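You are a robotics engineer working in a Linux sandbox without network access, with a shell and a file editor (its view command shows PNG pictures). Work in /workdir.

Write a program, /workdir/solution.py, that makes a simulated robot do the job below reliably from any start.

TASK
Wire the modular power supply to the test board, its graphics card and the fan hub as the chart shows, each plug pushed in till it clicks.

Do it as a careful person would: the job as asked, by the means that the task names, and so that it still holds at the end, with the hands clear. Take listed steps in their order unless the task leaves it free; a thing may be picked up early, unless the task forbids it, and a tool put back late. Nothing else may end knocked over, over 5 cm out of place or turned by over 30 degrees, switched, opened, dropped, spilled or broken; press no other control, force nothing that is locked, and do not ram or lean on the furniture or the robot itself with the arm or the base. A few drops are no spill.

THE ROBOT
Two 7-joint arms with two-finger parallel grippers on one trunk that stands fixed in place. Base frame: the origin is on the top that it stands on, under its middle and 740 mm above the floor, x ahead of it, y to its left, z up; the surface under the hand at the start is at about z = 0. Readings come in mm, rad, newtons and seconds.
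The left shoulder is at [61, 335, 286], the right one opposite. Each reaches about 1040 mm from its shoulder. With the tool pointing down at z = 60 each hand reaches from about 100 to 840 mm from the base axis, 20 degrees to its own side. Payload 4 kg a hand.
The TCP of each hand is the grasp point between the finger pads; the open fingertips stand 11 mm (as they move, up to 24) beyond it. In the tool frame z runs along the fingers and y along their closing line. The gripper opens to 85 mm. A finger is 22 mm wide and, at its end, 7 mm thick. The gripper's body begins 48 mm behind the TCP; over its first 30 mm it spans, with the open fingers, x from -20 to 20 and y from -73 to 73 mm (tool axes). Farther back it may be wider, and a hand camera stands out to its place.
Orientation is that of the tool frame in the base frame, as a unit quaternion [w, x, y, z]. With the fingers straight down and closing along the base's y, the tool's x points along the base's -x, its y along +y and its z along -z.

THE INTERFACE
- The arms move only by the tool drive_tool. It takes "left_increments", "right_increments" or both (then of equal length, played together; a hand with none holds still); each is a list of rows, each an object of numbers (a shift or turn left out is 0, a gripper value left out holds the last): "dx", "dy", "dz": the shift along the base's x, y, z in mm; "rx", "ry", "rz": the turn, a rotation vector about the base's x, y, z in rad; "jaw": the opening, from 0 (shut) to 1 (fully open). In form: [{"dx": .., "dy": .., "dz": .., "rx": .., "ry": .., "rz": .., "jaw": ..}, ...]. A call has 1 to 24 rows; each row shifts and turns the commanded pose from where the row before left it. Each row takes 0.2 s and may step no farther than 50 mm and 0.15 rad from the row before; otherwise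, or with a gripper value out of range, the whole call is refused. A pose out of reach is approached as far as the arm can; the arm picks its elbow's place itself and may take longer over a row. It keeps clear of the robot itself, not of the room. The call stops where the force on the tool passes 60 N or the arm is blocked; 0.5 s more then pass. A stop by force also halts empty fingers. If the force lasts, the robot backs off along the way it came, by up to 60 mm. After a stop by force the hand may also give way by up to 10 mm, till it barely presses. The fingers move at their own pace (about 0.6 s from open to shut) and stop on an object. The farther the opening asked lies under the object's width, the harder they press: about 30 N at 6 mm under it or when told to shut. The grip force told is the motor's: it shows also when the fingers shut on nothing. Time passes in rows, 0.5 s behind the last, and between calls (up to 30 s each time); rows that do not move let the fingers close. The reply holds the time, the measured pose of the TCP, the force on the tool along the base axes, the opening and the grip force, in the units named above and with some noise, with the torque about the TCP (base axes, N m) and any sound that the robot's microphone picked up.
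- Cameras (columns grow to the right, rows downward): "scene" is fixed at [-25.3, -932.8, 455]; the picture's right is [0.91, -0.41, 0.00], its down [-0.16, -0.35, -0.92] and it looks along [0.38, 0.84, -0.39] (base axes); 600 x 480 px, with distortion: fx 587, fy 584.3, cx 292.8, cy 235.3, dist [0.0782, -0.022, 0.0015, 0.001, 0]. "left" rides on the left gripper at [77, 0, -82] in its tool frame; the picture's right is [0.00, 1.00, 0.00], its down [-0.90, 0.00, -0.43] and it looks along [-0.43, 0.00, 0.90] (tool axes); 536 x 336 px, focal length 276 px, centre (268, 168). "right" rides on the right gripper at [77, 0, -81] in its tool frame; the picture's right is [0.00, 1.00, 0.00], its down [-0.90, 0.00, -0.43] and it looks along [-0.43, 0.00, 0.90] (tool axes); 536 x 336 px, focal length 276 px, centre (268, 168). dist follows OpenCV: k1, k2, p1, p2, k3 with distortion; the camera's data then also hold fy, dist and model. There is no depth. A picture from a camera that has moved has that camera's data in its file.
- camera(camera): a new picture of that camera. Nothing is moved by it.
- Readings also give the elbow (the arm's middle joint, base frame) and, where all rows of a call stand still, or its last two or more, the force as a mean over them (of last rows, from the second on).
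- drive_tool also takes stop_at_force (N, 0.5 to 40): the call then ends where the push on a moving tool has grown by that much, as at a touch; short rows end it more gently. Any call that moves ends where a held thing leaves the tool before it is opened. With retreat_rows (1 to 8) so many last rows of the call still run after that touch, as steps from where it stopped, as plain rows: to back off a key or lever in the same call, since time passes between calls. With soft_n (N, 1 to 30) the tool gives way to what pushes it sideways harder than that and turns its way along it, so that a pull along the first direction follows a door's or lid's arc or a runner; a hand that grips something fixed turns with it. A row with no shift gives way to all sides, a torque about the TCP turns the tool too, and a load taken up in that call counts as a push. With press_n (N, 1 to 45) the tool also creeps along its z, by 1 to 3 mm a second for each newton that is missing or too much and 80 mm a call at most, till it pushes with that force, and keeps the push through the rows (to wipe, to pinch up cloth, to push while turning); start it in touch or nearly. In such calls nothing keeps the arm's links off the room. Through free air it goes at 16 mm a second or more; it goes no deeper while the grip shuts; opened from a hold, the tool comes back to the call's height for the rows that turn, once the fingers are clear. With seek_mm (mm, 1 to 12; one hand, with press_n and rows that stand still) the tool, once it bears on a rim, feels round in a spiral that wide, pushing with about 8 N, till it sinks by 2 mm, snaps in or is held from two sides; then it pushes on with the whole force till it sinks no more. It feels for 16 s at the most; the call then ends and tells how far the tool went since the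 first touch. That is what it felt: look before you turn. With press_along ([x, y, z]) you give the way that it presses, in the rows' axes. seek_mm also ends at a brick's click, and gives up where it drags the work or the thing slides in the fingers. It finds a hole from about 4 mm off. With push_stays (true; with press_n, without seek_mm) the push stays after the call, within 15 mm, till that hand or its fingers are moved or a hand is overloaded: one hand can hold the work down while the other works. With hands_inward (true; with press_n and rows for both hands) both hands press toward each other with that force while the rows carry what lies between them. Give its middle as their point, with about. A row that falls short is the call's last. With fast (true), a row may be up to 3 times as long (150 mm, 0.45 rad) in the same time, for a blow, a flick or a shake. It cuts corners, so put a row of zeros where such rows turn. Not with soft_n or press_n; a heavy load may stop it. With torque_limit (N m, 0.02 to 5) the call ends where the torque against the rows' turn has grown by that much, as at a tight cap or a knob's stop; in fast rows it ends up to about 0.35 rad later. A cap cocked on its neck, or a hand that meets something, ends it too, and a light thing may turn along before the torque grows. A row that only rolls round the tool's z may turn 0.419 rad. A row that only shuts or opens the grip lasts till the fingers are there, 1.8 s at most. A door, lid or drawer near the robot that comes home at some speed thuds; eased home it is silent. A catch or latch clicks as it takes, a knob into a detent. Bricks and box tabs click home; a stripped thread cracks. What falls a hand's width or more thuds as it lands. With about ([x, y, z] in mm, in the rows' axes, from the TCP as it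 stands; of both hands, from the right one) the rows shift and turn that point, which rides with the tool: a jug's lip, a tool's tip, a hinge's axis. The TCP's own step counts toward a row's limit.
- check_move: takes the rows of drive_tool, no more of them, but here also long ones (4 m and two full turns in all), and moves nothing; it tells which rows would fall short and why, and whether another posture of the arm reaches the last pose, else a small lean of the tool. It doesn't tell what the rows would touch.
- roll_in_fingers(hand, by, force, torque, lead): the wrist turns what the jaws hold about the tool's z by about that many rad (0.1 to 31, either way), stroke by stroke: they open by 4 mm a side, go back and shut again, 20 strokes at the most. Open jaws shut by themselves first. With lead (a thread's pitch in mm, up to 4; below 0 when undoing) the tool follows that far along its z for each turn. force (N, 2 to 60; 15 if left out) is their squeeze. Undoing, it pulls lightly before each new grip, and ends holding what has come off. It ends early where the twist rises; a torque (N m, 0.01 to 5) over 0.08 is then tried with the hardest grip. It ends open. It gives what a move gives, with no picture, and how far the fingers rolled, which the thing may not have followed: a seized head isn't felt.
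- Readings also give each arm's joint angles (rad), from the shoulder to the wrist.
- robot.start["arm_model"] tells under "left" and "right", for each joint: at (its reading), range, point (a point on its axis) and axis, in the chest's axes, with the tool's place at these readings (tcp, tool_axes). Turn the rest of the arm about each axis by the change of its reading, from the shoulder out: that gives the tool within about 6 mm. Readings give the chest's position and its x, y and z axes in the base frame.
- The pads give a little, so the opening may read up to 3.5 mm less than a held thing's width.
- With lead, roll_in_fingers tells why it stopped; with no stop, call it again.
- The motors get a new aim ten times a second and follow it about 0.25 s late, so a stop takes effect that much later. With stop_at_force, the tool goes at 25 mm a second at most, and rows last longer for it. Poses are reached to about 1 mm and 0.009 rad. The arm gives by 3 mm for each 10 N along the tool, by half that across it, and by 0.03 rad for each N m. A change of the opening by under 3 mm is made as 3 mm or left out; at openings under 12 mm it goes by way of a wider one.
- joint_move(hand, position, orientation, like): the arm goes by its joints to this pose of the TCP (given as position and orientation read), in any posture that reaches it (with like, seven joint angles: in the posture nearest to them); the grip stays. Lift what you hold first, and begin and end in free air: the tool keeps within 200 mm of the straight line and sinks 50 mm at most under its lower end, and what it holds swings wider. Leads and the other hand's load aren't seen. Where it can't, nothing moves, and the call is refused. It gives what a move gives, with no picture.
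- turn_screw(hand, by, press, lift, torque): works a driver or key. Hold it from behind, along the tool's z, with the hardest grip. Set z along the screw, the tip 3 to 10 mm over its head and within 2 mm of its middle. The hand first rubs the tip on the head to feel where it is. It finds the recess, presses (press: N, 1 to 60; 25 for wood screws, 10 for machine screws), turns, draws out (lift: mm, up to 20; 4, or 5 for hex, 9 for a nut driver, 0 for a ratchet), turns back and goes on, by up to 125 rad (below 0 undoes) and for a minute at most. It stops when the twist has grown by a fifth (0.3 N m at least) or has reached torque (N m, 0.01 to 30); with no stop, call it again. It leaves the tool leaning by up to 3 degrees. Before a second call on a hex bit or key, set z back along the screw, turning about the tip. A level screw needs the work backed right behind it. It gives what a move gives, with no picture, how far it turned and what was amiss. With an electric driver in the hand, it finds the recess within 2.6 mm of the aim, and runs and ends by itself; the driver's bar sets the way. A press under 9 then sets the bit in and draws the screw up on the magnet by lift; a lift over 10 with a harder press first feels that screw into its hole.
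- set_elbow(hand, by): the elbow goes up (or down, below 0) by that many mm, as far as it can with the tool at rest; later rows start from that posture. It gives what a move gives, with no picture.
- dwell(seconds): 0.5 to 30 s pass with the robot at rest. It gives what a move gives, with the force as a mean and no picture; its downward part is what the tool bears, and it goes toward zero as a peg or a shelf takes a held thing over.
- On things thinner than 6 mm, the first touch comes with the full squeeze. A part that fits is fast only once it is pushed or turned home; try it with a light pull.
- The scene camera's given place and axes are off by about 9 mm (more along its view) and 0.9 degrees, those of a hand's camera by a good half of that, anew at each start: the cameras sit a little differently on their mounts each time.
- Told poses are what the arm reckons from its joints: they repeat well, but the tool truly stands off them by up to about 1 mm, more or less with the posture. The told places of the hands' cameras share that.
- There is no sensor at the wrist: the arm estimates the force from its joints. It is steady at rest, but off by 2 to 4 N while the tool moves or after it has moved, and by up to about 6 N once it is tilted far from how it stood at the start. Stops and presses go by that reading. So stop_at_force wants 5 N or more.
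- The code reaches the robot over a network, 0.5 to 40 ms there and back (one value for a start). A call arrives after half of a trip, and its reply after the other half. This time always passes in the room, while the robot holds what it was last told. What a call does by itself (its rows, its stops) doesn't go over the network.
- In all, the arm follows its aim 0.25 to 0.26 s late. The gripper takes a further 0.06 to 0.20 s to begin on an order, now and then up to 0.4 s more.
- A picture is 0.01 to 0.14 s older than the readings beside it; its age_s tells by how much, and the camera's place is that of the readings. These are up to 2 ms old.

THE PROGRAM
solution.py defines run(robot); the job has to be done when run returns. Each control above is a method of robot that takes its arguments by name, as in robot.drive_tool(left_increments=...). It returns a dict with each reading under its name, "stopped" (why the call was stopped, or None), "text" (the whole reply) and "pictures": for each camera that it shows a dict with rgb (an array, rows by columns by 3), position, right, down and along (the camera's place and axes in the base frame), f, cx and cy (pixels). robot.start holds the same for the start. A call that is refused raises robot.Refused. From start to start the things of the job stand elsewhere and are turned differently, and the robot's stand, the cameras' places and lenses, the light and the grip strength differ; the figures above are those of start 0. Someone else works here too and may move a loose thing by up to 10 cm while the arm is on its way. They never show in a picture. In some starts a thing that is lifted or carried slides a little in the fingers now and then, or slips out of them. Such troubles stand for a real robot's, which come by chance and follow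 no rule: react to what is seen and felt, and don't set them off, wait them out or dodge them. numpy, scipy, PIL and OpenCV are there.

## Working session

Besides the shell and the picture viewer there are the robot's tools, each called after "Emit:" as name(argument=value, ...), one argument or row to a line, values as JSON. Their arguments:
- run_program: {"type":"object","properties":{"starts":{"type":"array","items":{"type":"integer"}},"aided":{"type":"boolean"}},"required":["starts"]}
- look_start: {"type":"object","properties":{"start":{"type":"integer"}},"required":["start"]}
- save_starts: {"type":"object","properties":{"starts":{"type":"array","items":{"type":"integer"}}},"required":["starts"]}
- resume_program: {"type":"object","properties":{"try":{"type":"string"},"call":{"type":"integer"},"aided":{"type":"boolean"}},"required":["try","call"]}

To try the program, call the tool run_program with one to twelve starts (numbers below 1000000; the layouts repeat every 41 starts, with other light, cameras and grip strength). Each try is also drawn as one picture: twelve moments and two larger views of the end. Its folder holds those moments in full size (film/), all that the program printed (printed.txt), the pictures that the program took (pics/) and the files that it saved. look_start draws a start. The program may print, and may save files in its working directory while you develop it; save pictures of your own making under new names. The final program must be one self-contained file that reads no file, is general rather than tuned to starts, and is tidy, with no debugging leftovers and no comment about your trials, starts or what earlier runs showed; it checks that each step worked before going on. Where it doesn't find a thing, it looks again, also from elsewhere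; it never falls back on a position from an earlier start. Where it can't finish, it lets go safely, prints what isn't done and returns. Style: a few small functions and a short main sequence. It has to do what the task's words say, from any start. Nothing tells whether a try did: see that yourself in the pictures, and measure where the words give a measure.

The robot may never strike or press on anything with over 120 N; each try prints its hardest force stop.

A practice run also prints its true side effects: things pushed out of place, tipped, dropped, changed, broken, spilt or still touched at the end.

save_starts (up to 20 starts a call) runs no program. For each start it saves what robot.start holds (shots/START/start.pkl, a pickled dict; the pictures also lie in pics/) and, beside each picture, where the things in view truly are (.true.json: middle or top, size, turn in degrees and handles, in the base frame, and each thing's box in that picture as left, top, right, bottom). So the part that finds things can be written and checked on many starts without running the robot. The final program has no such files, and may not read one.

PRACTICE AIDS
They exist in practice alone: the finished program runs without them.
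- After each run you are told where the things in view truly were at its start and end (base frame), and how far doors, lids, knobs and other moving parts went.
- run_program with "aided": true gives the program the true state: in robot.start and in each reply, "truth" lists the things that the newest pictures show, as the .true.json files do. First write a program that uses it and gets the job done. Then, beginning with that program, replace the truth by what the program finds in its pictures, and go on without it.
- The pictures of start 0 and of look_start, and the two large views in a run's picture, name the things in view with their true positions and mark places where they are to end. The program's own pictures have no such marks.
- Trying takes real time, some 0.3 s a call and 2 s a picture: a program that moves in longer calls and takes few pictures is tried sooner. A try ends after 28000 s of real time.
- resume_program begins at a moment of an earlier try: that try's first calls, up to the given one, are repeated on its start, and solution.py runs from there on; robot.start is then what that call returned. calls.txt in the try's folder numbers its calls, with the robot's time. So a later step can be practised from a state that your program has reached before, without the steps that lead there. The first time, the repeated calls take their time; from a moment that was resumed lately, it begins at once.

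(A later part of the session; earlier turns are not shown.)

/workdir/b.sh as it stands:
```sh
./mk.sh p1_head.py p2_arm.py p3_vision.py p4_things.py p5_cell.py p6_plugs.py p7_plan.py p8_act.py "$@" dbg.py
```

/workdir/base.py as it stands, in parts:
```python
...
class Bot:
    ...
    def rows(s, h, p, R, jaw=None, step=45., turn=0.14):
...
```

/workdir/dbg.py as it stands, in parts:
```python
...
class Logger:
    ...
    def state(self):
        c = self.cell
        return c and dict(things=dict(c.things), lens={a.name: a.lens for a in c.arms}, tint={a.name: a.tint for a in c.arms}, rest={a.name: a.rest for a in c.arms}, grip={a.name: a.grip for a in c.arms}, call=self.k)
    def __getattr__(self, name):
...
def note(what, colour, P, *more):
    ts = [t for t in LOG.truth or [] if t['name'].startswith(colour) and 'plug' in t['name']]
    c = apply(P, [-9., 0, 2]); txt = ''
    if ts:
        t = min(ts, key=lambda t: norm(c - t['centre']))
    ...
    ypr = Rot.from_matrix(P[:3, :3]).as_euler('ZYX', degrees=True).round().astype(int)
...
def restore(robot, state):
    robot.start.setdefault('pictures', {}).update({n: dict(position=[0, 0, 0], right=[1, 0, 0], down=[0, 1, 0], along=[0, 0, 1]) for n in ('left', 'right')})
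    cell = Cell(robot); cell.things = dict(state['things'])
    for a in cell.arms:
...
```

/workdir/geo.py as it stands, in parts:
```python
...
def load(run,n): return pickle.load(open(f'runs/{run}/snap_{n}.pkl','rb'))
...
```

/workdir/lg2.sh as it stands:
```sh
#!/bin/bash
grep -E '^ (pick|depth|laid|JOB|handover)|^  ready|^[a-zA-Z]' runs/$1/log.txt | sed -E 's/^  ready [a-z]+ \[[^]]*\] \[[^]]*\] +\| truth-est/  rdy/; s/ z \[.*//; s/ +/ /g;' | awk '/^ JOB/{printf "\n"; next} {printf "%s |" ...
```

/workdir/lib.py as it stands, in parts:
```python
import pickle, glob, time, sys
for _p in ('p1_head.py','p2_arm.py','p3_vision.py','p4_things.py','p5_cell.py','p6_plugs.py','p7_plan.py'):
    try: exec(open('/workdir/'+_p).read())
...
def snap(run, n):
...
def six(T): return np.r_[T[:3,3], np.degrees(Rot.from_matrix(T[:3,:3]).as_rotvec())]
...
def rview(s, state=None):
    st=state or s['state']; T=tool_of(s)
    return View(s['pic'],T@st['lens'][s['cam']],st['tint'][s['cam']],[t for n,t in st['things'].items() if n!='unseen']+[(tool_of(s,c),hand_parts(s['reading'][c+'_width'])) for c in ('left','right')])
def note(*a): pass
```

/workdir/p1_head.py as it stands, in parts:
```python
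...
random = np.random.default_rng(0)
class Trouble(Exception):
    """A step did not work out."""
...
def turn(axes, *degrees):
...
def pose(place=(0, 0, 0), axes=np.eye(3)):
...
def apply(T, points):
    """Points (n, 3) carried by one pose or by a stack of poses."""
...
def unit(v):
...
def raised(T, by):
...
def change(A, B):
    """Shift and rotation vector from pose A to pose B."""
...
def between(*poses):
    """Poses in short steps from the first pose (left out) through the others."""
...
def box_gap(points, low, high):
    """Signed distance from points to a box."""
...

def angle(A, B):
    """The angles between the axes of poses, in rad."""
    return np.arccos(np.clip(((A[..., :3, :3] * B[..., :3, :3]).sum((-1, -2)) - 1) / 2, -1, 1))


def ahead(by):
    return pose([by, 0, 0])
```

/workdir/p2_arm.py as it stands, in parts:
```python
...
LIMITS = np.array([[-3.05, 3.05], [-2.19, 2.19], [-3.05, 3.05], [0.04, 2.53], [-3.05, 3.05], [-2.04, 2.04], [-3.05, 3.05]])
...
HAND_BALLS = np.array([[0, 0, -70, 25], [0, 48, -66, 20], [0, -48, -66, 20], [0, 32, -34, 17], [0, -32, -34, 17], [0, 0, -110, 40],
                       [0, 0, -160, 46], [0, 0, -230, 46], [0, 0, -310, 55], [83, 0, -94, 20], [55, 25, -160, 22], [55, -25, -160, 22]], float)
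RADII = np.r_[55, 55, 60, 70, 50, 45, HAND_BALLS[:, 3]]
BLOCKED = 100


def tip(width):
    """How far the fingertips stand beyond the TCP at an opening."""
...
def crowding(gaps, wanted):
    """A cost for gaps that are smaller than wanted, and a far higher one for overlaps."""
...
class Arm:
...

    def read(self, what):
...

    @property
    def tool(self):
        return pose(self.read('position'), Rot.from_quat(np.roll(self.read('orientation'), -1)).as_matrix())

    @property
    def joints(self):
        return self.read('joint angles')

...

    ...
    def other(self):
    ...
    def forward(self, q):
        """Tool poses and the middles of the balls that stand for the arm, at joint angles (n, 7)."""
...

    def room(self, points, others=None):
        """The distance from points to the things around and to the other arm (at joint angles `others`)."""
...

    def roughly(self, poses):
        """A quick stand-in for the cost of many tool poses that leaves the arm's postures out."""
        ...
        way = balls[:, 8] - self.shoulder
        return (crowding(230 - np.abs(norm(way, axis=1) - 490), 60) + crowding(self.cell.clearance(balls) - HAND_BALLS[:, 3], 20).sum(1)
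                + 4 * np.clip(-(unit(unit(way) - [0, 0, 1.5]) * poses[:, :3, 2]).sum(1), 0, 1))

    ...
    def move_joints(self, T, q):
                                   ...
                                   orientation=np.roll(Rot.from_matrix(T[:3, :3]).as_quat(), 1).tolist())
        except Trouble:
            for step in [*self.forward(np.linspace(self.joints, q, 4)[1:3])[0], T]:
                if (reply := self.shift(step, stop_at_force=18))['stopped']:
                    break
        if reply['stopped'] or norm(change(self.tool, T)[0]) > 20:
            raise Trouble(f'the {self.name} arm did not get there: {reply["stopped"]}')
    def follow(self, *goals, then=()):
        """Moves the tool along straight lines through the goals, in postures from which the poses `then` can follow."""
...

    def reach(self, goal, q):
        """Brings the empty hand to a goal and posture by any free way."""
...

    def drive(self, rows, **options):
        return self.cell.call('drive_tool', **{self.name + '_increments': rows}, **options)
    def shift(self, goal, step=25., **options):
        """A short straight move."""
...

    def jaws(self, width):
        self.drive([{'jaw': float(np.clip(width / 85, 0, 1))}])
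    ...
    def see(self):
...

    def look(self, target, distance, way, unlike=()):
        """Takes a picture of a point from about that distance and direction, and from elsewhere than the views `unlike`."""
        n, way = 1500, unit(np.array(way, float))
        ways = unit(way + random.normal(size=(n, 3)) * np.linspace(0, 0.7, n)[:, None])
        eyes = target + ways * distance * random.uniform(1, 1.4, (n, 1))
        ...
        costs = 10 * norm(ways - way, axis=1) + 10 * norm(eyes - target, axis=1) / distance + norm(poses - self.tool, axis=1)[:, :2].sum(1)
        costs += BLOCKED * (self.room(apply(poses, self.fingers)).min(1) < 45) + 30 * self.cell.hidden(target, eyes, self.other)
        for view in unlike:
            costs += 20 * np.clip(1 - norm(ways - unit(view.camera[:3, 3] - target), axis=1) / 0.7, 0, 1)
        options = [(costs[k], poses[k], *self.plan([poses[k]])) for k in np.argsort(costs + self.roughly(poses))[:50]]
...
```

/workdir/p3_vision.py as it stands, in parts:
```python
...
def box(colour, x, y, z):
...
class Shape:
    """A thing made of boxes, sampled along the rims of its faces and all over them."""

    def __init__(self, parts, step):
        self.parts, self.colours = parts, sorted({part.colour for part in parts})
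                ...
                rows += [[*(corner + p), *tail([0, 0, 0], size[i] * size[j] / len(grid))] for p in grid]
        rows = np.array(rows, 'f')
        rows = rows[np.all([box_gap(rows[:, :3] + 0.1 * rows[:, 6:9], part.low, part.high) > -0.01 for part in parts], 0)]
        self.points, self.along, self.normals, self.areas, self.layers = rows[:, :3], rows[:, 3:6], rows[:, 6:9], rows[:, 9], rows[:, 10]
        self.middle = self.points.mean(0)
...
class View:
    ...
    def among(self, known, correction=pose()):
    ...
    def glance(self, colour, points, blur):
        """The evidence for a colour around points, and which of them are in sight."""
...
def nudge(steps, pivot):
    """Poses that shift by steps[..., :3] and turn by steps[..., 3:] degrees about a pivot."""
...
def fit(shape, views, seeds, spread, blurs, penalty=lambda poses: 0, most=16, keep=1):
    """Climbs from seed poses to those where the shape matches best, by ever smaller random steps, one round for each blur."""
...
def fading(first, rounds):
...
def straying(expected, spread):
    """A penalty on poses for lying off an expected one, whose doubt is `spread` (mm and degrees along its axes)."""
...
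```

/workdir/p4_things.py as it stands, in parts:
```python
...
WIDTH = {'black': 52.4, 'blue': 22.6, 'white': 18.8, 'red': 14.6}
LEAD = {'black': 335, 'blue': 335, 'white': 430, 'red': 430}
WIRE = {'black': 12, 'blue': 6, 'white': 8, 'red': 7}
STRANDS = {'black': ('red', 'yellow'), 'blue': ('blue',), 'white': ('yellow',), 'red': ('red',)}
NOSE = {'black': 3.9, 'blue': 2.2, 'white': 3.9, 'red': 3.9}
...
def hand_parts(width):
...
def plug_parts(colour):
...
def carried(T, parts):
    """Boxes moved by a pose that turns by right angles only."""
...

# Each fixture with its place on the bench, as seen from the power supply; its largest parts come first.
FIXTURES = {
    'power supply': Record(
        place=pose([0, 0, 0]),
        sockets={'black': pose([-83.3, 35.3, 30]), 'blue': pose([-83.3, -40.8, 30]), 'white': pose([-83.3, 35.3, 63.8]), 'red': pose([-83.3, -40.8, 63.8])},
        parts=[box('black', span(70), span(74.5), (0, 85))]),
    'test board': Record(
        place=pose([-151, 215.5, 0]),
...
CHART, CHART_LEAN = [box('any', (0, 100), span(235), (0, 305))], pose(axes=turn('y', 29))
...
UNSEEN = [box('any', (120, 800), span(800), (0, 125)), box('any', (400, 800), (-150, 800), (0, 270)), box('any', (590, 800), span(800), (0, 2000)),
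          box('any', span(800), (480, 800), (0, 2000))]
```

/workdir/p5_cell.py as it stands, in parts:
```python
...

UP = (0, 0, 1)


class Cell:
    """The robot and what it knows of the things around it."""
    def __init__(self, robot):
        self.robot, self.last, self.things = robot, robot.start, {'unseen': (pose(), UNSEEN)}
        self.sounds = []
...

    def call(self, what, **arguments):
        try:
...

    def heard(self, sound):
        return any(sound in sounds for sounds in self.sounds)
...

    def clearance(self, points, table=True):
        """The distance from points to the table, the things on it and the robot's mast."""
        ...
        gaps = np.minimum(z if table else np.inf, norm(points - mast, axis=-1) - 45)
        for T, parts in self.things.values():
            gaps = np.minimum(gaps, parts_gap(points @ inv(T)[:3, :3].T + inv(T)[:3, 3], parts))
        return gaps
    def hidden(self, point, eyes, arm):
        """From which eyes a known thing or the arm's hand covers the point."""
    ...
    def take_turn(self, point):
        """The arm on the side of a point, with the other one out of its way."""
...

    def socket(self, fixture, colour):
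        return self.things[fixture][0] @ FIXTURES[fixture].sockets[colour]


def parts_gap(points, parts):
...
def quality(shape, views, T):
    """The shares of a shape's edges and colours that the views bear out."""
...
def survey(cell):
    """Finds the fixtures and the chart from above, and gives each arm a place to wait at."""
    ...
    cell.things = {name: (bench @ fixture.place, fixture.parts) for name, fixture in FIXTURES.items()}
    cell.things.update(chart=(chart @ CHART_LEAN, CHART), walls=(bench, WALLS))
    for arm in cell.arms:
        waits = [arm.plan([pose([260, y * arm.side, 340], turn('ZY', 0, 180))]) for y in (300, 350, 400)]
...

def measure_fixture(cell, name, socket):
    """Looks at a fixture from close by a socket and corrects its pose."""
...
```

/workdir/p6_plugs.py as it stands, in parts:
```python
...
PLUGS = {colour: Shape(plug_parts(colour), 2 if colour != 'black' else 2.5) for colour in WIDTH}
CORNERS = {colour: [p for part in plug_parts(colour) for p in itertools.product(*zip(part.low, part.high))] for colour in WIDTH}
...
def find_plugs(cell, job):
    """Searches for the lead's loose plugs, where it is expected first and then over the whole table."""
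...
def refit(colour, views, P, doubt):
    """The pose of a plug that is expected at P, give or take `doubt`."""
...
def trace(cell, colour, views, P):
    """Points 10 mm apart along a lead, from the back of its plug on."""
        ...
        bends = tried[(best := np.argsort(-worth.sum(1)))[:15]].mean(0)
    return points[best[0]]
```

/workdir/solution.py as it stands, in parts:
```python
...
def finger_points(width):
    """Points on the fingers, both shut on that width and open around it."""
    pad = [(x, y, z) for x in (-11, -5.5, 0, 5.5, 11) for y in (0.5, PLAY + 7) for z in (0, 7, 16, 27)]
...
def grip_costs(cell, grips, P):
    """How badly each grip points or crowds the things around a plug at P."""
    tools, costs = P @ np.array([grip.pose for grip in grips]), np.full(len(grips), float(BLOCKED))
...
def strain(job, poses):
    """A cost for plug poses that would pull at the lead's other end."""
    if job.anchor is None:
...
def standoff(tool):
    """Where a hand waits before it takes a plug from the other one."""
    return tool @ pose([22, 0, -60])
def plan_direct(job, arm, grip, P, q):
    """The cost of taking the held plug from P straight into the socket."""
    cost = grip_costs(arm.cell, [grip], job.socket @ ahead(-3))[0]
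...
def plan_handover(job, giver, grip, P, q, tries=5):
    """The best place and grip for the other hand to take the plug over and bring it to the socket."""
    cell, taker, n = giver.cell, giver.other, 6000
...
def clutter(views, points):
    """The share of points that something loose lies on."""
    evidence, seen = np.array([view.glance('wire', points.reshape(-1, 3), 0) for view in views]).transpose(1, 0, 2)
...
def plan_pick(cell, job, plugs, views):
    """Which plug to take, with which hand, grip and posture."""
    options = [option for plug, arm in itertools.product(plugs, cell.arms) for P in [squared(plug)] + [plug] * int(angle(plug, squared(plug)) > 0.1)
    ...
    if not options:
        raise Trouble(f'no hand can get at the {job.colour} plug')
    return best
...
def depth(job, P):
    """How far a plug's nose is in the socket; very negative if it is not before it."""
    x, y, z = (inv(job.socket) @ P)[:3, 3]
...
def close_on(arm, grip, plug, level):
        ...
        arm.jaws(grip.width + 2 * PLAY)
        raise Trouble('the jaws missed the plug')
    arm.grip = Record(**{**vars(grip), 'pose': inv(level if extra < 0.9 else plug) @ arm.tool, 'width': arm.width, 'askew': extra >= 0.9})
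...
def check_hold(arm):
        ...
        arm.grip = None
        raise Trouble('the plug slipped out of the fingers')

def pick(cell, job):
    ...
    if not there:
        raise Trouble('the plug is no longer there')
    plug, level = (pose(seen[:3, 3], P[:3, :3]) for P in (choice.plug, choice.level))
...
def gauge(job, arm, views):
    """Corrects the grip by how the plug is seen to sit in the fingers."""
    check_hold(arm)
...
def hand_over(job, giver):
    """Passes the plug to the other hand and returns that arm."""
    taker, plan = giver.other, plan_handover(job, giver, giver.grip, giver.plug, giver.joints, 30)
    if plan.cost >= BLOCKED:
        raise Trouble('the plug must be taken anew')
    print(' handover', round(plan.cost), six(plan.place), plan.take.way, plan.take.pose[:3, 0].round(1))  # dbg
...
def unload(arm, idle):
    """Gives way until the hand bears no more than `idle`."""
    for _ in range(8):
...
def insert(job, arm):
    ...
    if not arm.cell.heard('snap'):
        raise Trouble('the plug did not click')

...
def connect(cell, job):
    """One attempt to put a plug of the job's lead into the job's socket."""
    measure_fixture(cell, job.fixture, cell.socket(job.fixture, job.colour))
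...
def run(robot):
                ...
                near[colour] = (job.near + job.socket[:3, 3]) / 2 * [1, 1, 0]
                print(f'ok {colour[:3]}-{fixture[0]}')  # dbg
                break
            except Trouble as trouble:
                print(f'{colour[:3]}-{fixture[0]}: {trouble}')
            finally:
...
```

View /workdir/v/a.png

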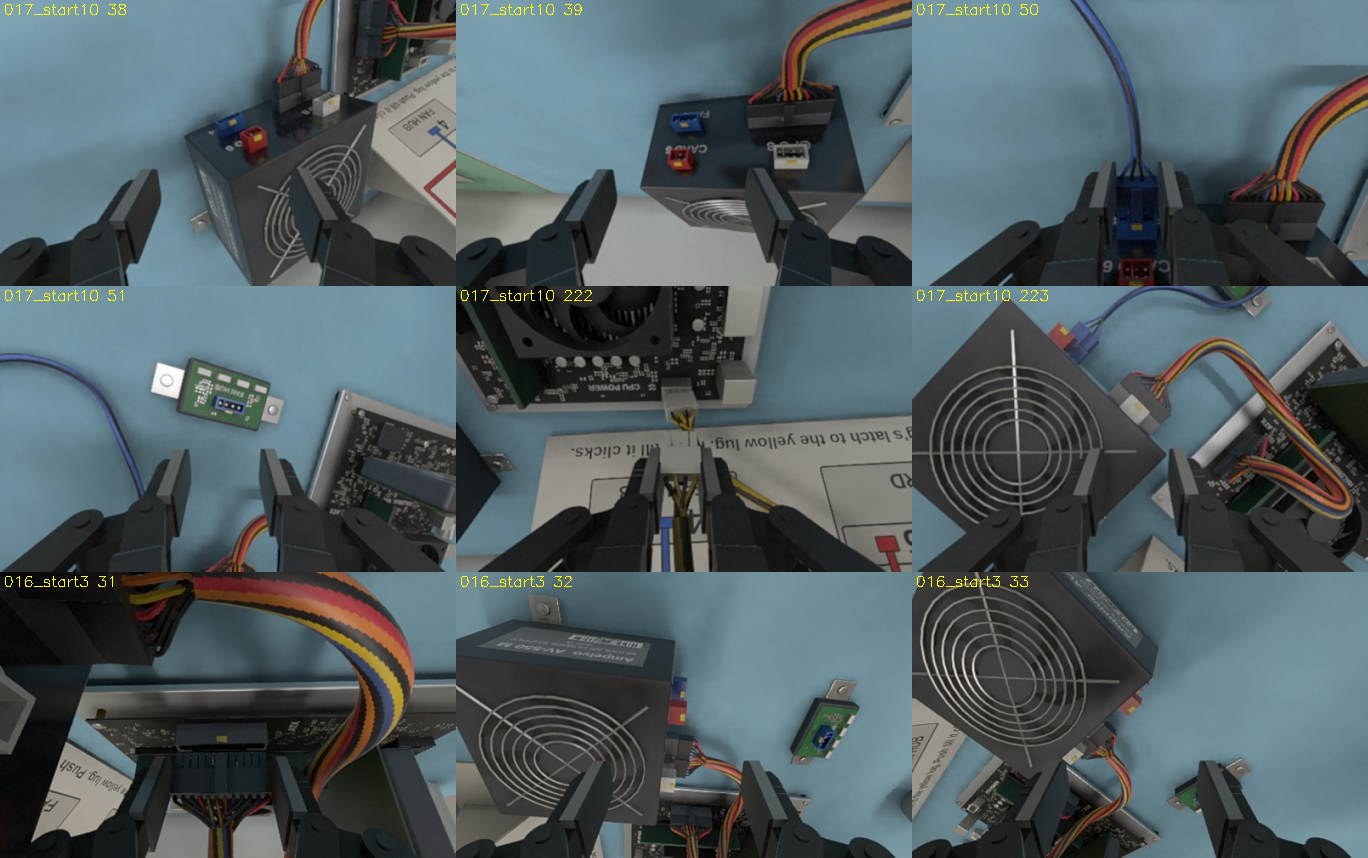

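```bash
cd /workdir && python - <<'E'
def sub(path, pairs):
    s=open(path).read()
    for a,b in pairs:
        if isinstance(a,tuple):
            i=s.index(a[0]); j=s.index(a[1],i) if a[1] else len(s); s=s[:i]+b+s[j:]
        else:
            assert a in s,(path,a); s=s.replace(a,b)
    open(path,'w').write(s)
import inspect
open('sub.py','w').write('''def sub(path, pairs):
    s=open(path).read()
    for a,b in pairs:
        if isinstance(a,tuple):
            i=s.index(a[0]); j=s.index(a[1],i) if a[1] else len(s); s=s[:i]+b+s[j:]
        else:
            assert a in s,(path,a); s=s.replace(a,b)
    open(path,'w').write(s)
''')
sub('p1_head.py',[("0)\n\n\n\ndef angle","0)\n\n\ndef angle"),("def ahead(by):\n    return pose([by, 0, 0])","def ahead(by):\n    return pose([by, 0, 0])\n\n\ndef back(by):\n    return pose([0, 0, -by])")])
sub('p2_arm.py',[
("BLOCKED = 100\n","BLOCKED = 100\nOVER_LEADS = 190\n"),
("""    @property
    def plug(self):""","""    @property
    def force(self):
        return self.read('contact_force')

    @property
    def plug(self):"""),
(("    def room(self","    def roughly"),'''    def from_pedestal(self, points):
        return box_gap(points, self.shoulder - [20, 20, 286], self.shoulder + 20) - 45

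    def room(self, points, others=None):
        """The distance from points to the things around and to the other arm (at joint angles `others`)."""
        (tool,), (balls,) = self.other.forward(self.other.joints if others is None else others)
        gaps = norm(points[..., None, :] - np.r_[balls, apply(tool, self.other.fingers)], axis=-1) - np.r_[RADII, [12] * 4]
        return np.min([self.cell.clearance(points), gaps.min(-1), self.other.from_pedestal(points)], 0)

    def cost(self, q, others=None):
        """How badly postures near the joints' limits and whatever the arm could touch."""
        balls = self.forward(q)[1]
        room = np.minimum(q - LIMITS[:, 0], LIMITS[:, 1] - q)
        cost = crowding(room - 0.06, 0.25).sum(1) + BLOCKED * (q[:, 3] < 0.3) + (707 - balls[:, 3, 2]) / 400
        gaps = self.room(balls, others)
        gaps[:, 5:] = np.minimum(gaps[:, 5:], self.from_pedestal(balls[:, 5:]))
        return cost + crowding(gaps - RADII, np.where(RADII > 44, 60, 20)).sum(1)

'''),
("""        return (crowding(230 - np.abs(norm(way, axis=1) - 490), 60) + crowding(self.cell.clearance(balls) - HAND_BALLS[:, 3], 20).sum(1)
""","""        gaps = np.min([self.cell.clearance(balls), self.from_pedestal(balls), self.other.from_pedestal(balls)], 0)
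        return (crowding(230 - np.abs(norm(way, axis=1) - 490), 60) + crowding(gaps - HAND_BALLS[:, 3], 20).sum(1)
"""),
("""        except Trouble:
            for step in [*self.forward(np.linspace(self.joints, q, 4)[1:3])[0], T]:
                if (reply := self.shift(step, stop_at_force=18))['stopped']:
                    break
""","""        except Trouble:
            reply = self.shift(between(self.tool, T)[0], stop_at_force=18)
"""),
(("    def reach(self","    def drive"),'''    def above(self, q):
        """A posture near q with the hand drawn back and its fingers lifted over the leads."""
        (T,), _ = self.forward(q)
        lift = OVER_LEADS - apply(T, [0, 0, 24.])[2]
        near = self.postures(raised(T @ back(lift / 3), 0.75 * lift))
        return q if lift < 30 else near[np.argmin(norm(near - q, axis=1) + self.cost(near) / 20)]

    def reach(self, goal, q):
        """Brings the empty hand to a goal and posture by any free way."""
        def costs(postures):
            tips = self.room(apply(self.forward(postures)[0], self.fingers)).min(1)
            return self.cost(postures) + 20 * np.clip(1 - tips / 110, 0, 2) ** 2 + BLOCKED * (tips < 16)
        way = np.array([self.joints, *np.linspace(self.above(self.joints), self.above(q), 3), q])
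        ends, share = costs(way[[0, -1]]).max(), np.linspace(0, 1, 12)[1:, None, None]
        for tries, doubt in enumerate((0, 0.2, 0.4, 0.3, 0.15, 0.8, 0.5, 0.3, 0.2, 1.2, 0.8, 0.5, 0.3, 0.2, 0.1)):
            n = 50 if doubt else 1
            ways = way + random.normal(size=(n, 5, 7)) * np.linspace(0, doubt, n)[:, None, None] * [[0], [0.6], [1], [0.6], [0]]
            legs = np.diff(ways, axis=1)
            along = costs((ways[:, None, :-1] + legs[:, None] * share).reshape(-1, 7)).reshape(n, -1)
            best = np.argmin(along.mean(1) + along.max(1) / 4 + 2 * norm(legs, axis=2).sum(1))
            way = ways[best]
            if along[best].max() < ends + 3 + 3 * tries:
                break
        else:
            raise Trouble(f'no free way for the {self.name} arm')
        for a, b in itertools.pairwise(way):
            for step in np.linspace(a, b, int(np.abs(b - a).max() / 0.8) + 2)[1:]:
                if min(np.abs(step - end).max() for end in (self.joints, q)) > 0.12:
                    self.move_joints(self.forward(step)[0][0], step)
        self.move_joints(goal, q)

    def withdraw(self):
        """Draws the open hand back and up from among the leads, giving way to any that catches on it."""
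        self.shift(self.tool @ back(60), stop_at_force=12)
        for _ in range(6):
            lift = OVER_LEADS - apply(self.tool, [0, 0, 24.])[2]
            if lift < 30 or not self.shift(raised(self.tool @ back(lift / 3), 0.75 * lift), stop_at_force=12)['stopped']:
                break
            self.shift(pose(30 * unit(self.force * [1, 1, 0.3] + random.normal(size=3))) @ self.tool, stop_at_force=12)

    def retire(self):
        if np.abs(self.joints - self.rest).max() > 0.25:
            self.reach(self.forward(self.rest)[0][0], self.rest)

'''),
("""    def jaws(self, width):""",'''    def ease(self, goal):
        """Moves gently to a goal close by."""
        for force in (8, 14):
            if not self.shift(goal, 3, stop_at_force=force)['stopped']:
                break
        if norm(change(self.tool, goal)[0]) > 3:
            raise Trouble(f'something is in the way of the {self.name} hand')

    def jaws(self, width):'''),
("""    def look(self, target, distance, way, unlike=()):
        \"\"\"Takes a picture of a point from about that distance and direction, and from elsewhere than the views `unlike`.\"\"\"
        n, way = 1500, unit(np.array(way, float))
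""","""    def look(self, points, distance, way, unlike=()):
        \"\"\"Takes a picture of one or more points from about that distance and direction, and from elsewhere than the views `unlike`.\"\"\"
        n, way, points = 1500, unit(np.array(way, float)), np.atleast_2d(points)
        target = points.mean(0)
"""),
("""        costs += BLOCKED * (self.room(apply(poses, self.fingers)).min(1) < 45) + 30 * self.cell.hidden(target, eyes, self.other)
""","""        costs += BLOCKED * (self.room(apply(poses, self.fingers)).min(1) < 45)
        costs += 30 * np.mean([self.cell.hidden(point, eyes, self.other) for point in points], 0)
"""),
])
sub('p4_things.py',[("WALLS = ","""BLACK_LOOP = [box('any', (-172, -142), (35, 70), (30, 60)), box('any', (-170, -138), (70, 180), (42, 90)), box('any', (-156, -108), (130, 180), (60, 124))]
WALLS = """)])
sub('p5_cell.py',[
(("        self.robot, self.last, self.things","    def call"),"""        self.robot, self.last, self.sounds = robot, robot.start, []
        self.things, self.seated, self.keep_out = {}, {}, [(pose(), UNSEEN)]
        self.left, self.right = self.arms = Arm(self, 'left'), Arm(self, 'right')

"""),
(("    def heard","    def clearance"),'''    def heard(self, sound, since):
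        return any(sound in sounds for sounds in self.sounds[since:])

    def known(self, arms=None, fixtures=True):
        """The poses and boxes of what the cameras are expected to show."""
        hands = [(arm.tool, hand_parts(arm.width)) for arm in arms or self.arms]
        return hands + [*self.seated.values()] + [*self.things.values()] * fixtures

'''),
("for T, parts in self.things.values():\n            gaps","for T, parts in [*self.things.values(), *self.seated.values(), *self.keep_out]:\n            gaps"),
("""    cell.things.update(chart=(chart @ CHART_LEAN, CHART), walls=(bench, WALLS))
""","""    cell.things['chart'], cell.keep_out = (chart @ CHART_LEAN, CHART), [(bench, WALLS)]
"""),
(("def measure_fixture",None),'''def measure_fixture(cell, job):
    """Looks at the job's socket from close by and corrects the pose of its fixture. Returns the views."""
    socket, (T, parts) = cell.socket(job), cell.things[job.fixture]
    arm, shape = cell.take_turn(socket[:3, 3]), Shape(parts, 2 if job.fixture == 'fan hub' else 5)
    ways = unit(UP - 1.3 * socket[:3, 0]) + [(0, -0.35, 0), (0, 0.35, 0)] - 0.5 * socket[2, 0] * socket[:3, 2]
    shots = [(arm.look(socket[:3, 3], 170, way), cell.known(), cell.known(fixtures=False)) for way in ways]
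    views = [view.among(rest) for view, _, rest in shots]
    seeds = T @ nudge(random.normal(size=(100, 6)) * [4, 4, 0, 0, 0, 0.5], np.zeros(3))
    found = fit(shape, views, seeds, [1, 1, 0, 0, 0, 0.3], fading(2, 14), straying(T, [4, 4, 1, 1, 1, 0.4]), most=4)[0][0]
    print(' fixture', job.fixture, six(found), six(inv(T) @ found), np.round(quality(shape, views, found), 2))  # dbg
    cell.things[job.fixture] = found, parts
    return [view.among(rest + [*cell.things.values()]) for view, _, rest in shots]


def locate_socket(job, arm, view):
    """Where the job's socket appears to be in a view, in which the arm holds a plug before it."""
    socket = arm.cell.socket(job)
    view = view.among(arm.cell.known(fixtures=False) + [(arm.plug, plug_parts(job.colour))])
    seeds = socket @ pose(random.normal(size=(150, 3)) * 2)
    return fit(SURROUNDINGS[job.fixture, job.colour], [view], seeds, [1, 1, 1, 0, 0, 0], fading(1, 10), straying(socket, [1.5] * 6), most=3)[0][0]
'''),
("""    def socket(self, fixture, colour):
        return self.things[fixture][0] @ FIXTURES[fixture].sockets[colour]
""","""    def socket(self, job):
        return self.things[job.fixture][0] @ FIXTURES[job.fixture].sockets[job.colour]
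"""),
("UP = (0, 0, 1)\n","""UP = (0, 0, 1)
SURROUNDINGS = {(name, colour): Shape(carried(inv(T), fixture.parts), 2, 35 if name == 'test board' else 45)
                for name, fixture in FIXTURES.items() for colour, T in fixture.sockets.items()}
"""),
("    shots = [(arm.look(socket[:3, 3], 170, way), cell.known(), cell.known(fixtures=False)) for way in ways]\n    views = [view.among(rest) for view, _, rest in shots]","    shots = [(arm.look(socket[:3, 3], 170, way), cell.known(fixtures=False)) for way in ways]\n    views = [view.among(rest) for view, rest in shots]"),
("for view, _, rest in shots]","for view, rest in shots]"),
])
sub('p3_vision.py',[
('''    """A thing made of boxes, sampled along the rims of its faces and all over them."""

    def __init__(self, parts, step):''','''    """A thing made of boxes, sampled along the rims of its faces and all over them, as far as `reach` from its origin."""

    def __init__(self, parts, step, reach=np.inf):'''),
("        rows = np.array(rows, 'f')\n","        rows = np.array(rows, 'f')\n        rows = rows[norm(rows[:, :3], axis=1) < reach]\n"),
])
sub('p6_plugs.py',[
("    return points[best[0]]\n",'''    borne_out = (evidence * seen).sum(0).reshape(n, 9)[best[0]] > -1.1
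    return points[best[0]][:np.argmin([*(borne_out[1:] | borne_out[:-1]), False]) + 1]


def plug_in_socket(job, views):
    """The pose of a plug that is seen in the job's socket, by the lead that comes out of it; else None."""
    near = straying(job.socket @ ahead(-4), [2.5, 0.7, 0.7, 1.5, 3, 1.5])
    penalty = lambda poses: near(poses) + 10 * np.maximum((inv(job.socket) @ poses)[..., 0, 3], 0) ** 2
    P = fit(PLUGS[job.colour], views, [job.socket @ ahead(x) for x in np.arange(-8, 0, 0.5)], [1, 0.7, 0.7, 1, 2, 1], fading(0.6, 8), penalty, most=4)[0][0]
    evidence, seen = np.array([view.glance(STRANDS[job.colour], apply(P, np.mgrid[-44:-28:2, -2:3:2, 0:1].reshape(3, -1).T), 1.5) for view in views]).transpose(1, 0, 2)
    sign = np.where(seen, evidence, -0.7).mean() + 2 * quality(PLUGS[job.colour], views, P)[0]
    print('  in socket?', round(float(sign), 2), six(inv(job.socket) @ P))  # dbg
    return P if sign > -0.2 else None
'''),
])
E
cat > p7_plan.py <<'E'


# ---------------------------------------------------------------- choosing grips and ways

PLAY = 7
HALF_TURN = pose(axes=turn('z', 180))


def leaning(lean, roll=0):
    """A tool that points down at a plug's latch, leant towards its lead and rolled about it."""
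    return pose(axes=turn('XYX', roll, -lean, 180))


def finger_points(width):
    """Points on the fingers, both shut on that width and open around it."""
    pad = [(x, y, z) for x in (-11, -5.5, 0, 5.5, 11) for y in (0.5, PLAY + 7) for z in (0, 7, 16, 27)]
    link = [(x * side, PLAY + y, z) for side in (-1, 1) for x, y, z in ((8, 15, 9), (8, 15, 22), (14, 22, 38), (14, 0, 38), (14, 24, 52))]
    return np.array([(x, side * (width / 2 + y), tip(width) - z) for x, y, z in pad + link for side in (-1, 1)])


def grip_table(colour, kind):
    """Tool poses in a plug's frame that hold it by its body or by its nose."""
    (rear, front), high, width = ((-13, 0), 5, WIDTH[colour]) if kind == 'body' else ((2, 9.5), NOSE[colour], WIDTH[colour] - 2.8)
    face = np.mgrid[rear + 0.25:front:0.5, 0:1, -high + 0.25:high:0.5].reshape(3, -1).T
    spared, stiff, table = np.mgrid[-28:2.1, 0:1, -high - 1:high + 1.1].reshape(3, -1).T, colour == 'black', []
    for lean, aside, deep in itertools.product(range(-180, 180, 10), np.arange(-10.5, 11, 1.5), range(10)):
        G = ahead((rear + front) / 2) @ leaning(lean) @ pose([aside, 0, deep - tip(width)])
        under = lambda points, rim: ((np.abs((local := apply(inv(G), points))[:, 0]) < 11 - rim) & (local[:, 2] < tip(width) - rim)).sum() / 4
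        area = under(face, 0.6)
        if area > 15 and (kind == 'body' or not under(spared, 0)):
            weak = (40 + 30 * stiff) / np.sqrt(area) + abs(aside) / 20 + 12 * stiff * max(0, 1 - abs(lean - 90) / 35)
            table.append(Record(pose=G, width=width, kind=kind, lean=lean, weak=weak))
    return table


GRIPS = {(colour, kind): grip_table(colour, kind) for colour in WIDTH for kind in ('body', 'nose')}


def lead_grips(colour, P, lead, k):
    """Grips on the k-th point of a lead, and the pose that its plug takes when the lead runs straight from there."""
    way, width = unit(lead[k - 1] - lead[k + 1]), WIRE[colour]
    side = unit(np.cross(UP, way))
    straight = pose(lead[k] + (23 + 10 * k) * way, Rot.align_vectors([way], [P[:3, 0]])[0].as_matrix() @ P[:3, :3])
    frame = inv(straight) @ pose(lead[k], np.c_[way, side, np.cross(way, side)])
    return [Record(pose=frame @ leaning(lean, roll) @ pose([0, 0, deep - tip(width)]), width=width, kind='lead', lean=lean, weak=k + 16 / deep + abs(roll) / 20)
            for lean in range(-45, 46, 15) for roll in (-20, 0, 20) for deep in (2, 4, 7, 11)], straight


def grip_costs(cell, grips, P, margin=0.4):
    """How badly each grip points or crowds the things around a plug at P."""
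    tools, costs = P @ np.array([grip.pose for grip in grips]), np.full(len(grips), float(BLOCKED))
    some = tools[:, 2, 2] < margin / 20 - 0.32
    gaps = cell.clearance(apply(tools[some], finger_points(grips[0].width))).min(1)
    costs[some] = crowding(gaps - margin, 4) / 3 + BLOCKED * (gaps < margin) + 3 * (1 + tools[some, 2, 2])
    return costs


def best_grips(cell, grips, *poses):
    """For each lean the grip that does best at all these poses of the plug, with the camera on either side."""
    costs, best = sum(grip_costs(cell, grips, P) for P in poses) + [grip.weak for grip in grips], {}
    for k in np.argsort(costs)[:(costs < BLOCKED).sum()]:
        best.setdefault(grips[k].lean, k)
    return [Record(**{**vars(grips[k]), 'pose': grips[k].pose @ side, 'cost': costs[k]}) for k in list(best.values())[:8] for side in (pose(), HALF_TURN)]


def squared(P):
    """A plug's pose as level jaws would roll it, if they meet its sides."""
    roll = (np.degrees(np.arctan2(P[2, 1], P[2, 2])) + 90) % 180 - 90
    return P if abs(P[2, 0]) > 0.85 or abs(roll) > 40 else P @ pose(axes=turn('x', -roll))


def route(cell, start, goal):
    """Plug poses from a start to a goal, over the things and the leads between them."""
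    for height in range(min(55 + 20 * len(cell.seated), 135), 220, 25):
        a, b = (raised(P, max(0, height - P[2, 3])) for P in (start, goal))
        if cell.clearance(np.linspace(a[:3, 3], b[:3, 3], 20)).min() > 45:
            break
    return np.array([P for P, after in ((a, start), (b, goal)) if P[2, 3] > after[2, 3] + 5] + [goal])


def approach(cell, P, socket):
    return np.array([P, *route(cell, P, socket @ ahead(-32)), socket])


def strain(job, poses):
    """A cost for plug poses that would pull at the lead's other end."""
    if job.anchor is None:
        return np.zeros(len(poses))
    return crowding(LEAD[job.colour] - 70 - norm(apply(poses, [-55., 0, 0]) - apply(job.anchor, [-55., 0, 0]), axis=-1), 80)


def hands_apart(first, second):
    """The gap between two hands with these grips on one plug."""
    balls = [apply(grip.pose, HAND_BALLS[:, :3]) for grip in (first, second)]
    fingers = apply(inv(first.pose) @ second.pose, finger_points(second.width))
    return min((norm(balls[0][:, None] - balls[1], axis=-1) - HAND_BALLS[:, 3:] - HAND_BALLS[:, 3]).min() / 2,
               *(parts_gap(fingers, hand_parts(first.width + play)).min() for play in (0, 2 * PLAY)))


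def take_costs(job, grip):
    """What it costs to take a plug that is held by this grip with each of the grips that suit the socket."""
    gaps = np.array([hands_apart(grip, take) for take in job.takes])
    return [take.cost for take in job.takes] + crowding(gaps - 1.5, 12 if grip.kind == 'lead' else 4) / 2 + BLOCKED * (gaps < 1.5)


def standoff(tool):
    """Where a hand waits before it takes a plug from the other one."""
    return tool @ pose([22, 0, -60])


def plan_direct(job, arm, grip, P, q):
    """The cost of taking the held plug from P straight into the socket."""
    cost = grip_costs(arm.cell, [grip], job.socket @ ahead(-3), -3)[0]
    if grip.kind != 'body' or cost >= BLOCKED:
        return BLOCKED
    return cost + arm.plan(between(*approach(arm.cell, P, job.socket) @ grip.pose), q, [arm.other.rest])[0]


def plan_handover(job, giver, grip, P, q, tries=5):
    """The best place and grip for the other hand to take the plug over and bring it to the socket."""
    cell, taker, n = giver.cell, giver.other, 20000
    takes, best = take_costs(job, grip), Record(cost=BLOCKED)
    if grip.kind == 'body' or takes.min() >= BLOCKED:
        return best
    which = random.choice(np.flatnonzero(takes < BLOCKED), n)
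    places = pose((P[:3, 3] + job.socket[:3, 3]) / 2 * [1, 1, 0] + random.uniform([-160, -200, 90], [100, 200, 210], (n, 3)),
                  turn('ZYX', *random.uniform([0, -45, 0], [360, 100, 360], (n, 3)).T))
    gives, tools = places @ grip.pose, places @ np.array([take.pose for take in job.takes])[which]
    costs = (takes[which] + 2 * (angle(places, P) + angle(places, job.socket)) + strain(job, places)
             + sum(norm(places[:, :3, 3] - T[:3, 3], axis=1) for T in (P, job.socket)) / 100
             + 8 * (np.maximum(gives[:, 2, 2] + 0.7, 0) + np.maximum(tools[:, 2, 2] + 0.7, 0) + np.abs(tools[:, 2, 1]) / 2) + 6 * (tools[:, 2, 0] < 0))
    few = np.argsort(costs)[:600]
    costs[few] += crowding(cell.clearance(places[few, :3, 3]) - 45, 50)
    for k in few[np.argsort(costs[few] + giver.roughly(gives[few]) + taker.roughly(standoff(tools[few])))[:tries]]:
        cost, chain = giver.plan(between(P @ grip.pose, *route(cell, P, places[k]) @ grip.pose), q, [taker.rest])
        if costs[k] + cost < best.cost:
            path = [standoff(tools[k]), tools[k]] + between(*approach(cell, places[k], job.socket) @ job.takes[which[k]].pose)
            more, postures = taker.plan(path, None, [chain[-1], chain[-1], giver.rest])
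            if costs[k] + cost + more < best.cost:
                best = Record(cost=costs[k] + cost + more, place=places[k], tool=tools[k], posture=postures[0])
    return best


def clutter(views, points):
    """The share of points that something loose lies on."""
    evidence, seen = np.array([view.glance('wire', points.reshape(-1, 3), 0) for view in views]).transpose(1, 0, 2)
    return np.clip(np.where(seen, evidence, 0.3).min(0), 0, 1).reshape(points.shape[:-1]).mean(-1)


def holds(cell, job, plug, views):
    """The ways to hold a plug: what the grip is for, the plug's pose once it is held, and the grips."""
    for P in [squared(plug)] + [plug] * int(angle(plug, squared(plug)) > 0.1):
        yield 'socket', P, best_grips(cell, GRIPS[job.colour, 'body'], P, job.socket)
        yield 'handover', P, best_grips(cell, GRIPS[job.colour, 'nose'], P)
        yield 'table', P, best_grips(cell, GRIPS[job.colour, 'body'], P)[:6]
    lead = trace(cell, job.colour, views, plug)
    for k in range(1, min(len(lead) - 1, 7)):
        grips, P = lead_grips(job.colour, plug, lead, k)
        yield 'lead', P, best_grips(cell, grips, P)[:8]


def pick_options(cell, job, plug, views):
    """The grips on a plug that either arm can reach, with their costs."""
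    for use, P, grips in holds(cell, job, plug, views):
        for grip, arm in itertools.product(grips, cell.arms):
            tool, onward = P @ grip.pose, job.socket if use == 'socket' else raised(P, 80)
            if arm.roughly(tool[None])[0] < BLOCKED:
                effort, chain = arm.plan([tool @ back(60), tool] + between(tool, onward @ grip.pose), None, [arm.other.rest])
                landing = [(x, side * (grip.width / 2 + y), tip(grip.width)) for x in (-10, -5, 0, 5, 10) for y in (4, 9, 14) for side in (-1, 1)]
                cost = (grip.cost + 40 * clutter(views, apply(tool, landing)) + norm(change(plug, job.socket)[0]) / 8 + 25 * angle(P, plug)
                        + sum(4 + 10 * (way == (arm.name, grip.lean)) for kind, way in job.tried if kind == grip.kind))
                if effort < BLOCKED:
                    yield Record(use=use, cost=cost, effort=effort, arm=arm, grip=grip, plug=plug, held=P, postures=chain)


def plan_pick(cell, job, plugs, views):
    """Which plug to take, with which hand, grip and posture."""
    options, best = [option for plug in plugs for option in pick_options(cell, job, plug, views)], Record(total=np.inf)
    stiff = 40 * (job.colour == 'black')
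    for (use, extra), arm in itertools.product((('socket', 0), ('handover', stiff), ('lead', 10 + stiff), ('table', 60)), cell.arms):
        for option in sorted((option for option in options if option.use == use and option.arm is arm), key=lambda option: option.cost + option.effort)[:5]:
            if option.cost + extra + 15 * (use in ('handover', 'lead')) < best.total:
                start = (job, arm, option.grip, option.held, option.postures[1])
                onward = 0 if use == 'table' else plan_direct(*start) if use == 'socket' else plan_handover(*start).cost
                option.total = option.cost + option.effort / 2 + extra + onward
                print('  option', use, arm.name, option.grip.lean, option.grip.pose[:3, 0].round(1), round(option.grip.pose[0, 3]), round(option.cost, 1), round(option.effort, 1), round(option.total, 1))  # dbg
                best = min(best, option, key=lambda option: option.total)
    if not options:
        raise Trouble(f'no hand can get at the {job.colour} plug')
    return best


def plan_lay_down(job, arm):
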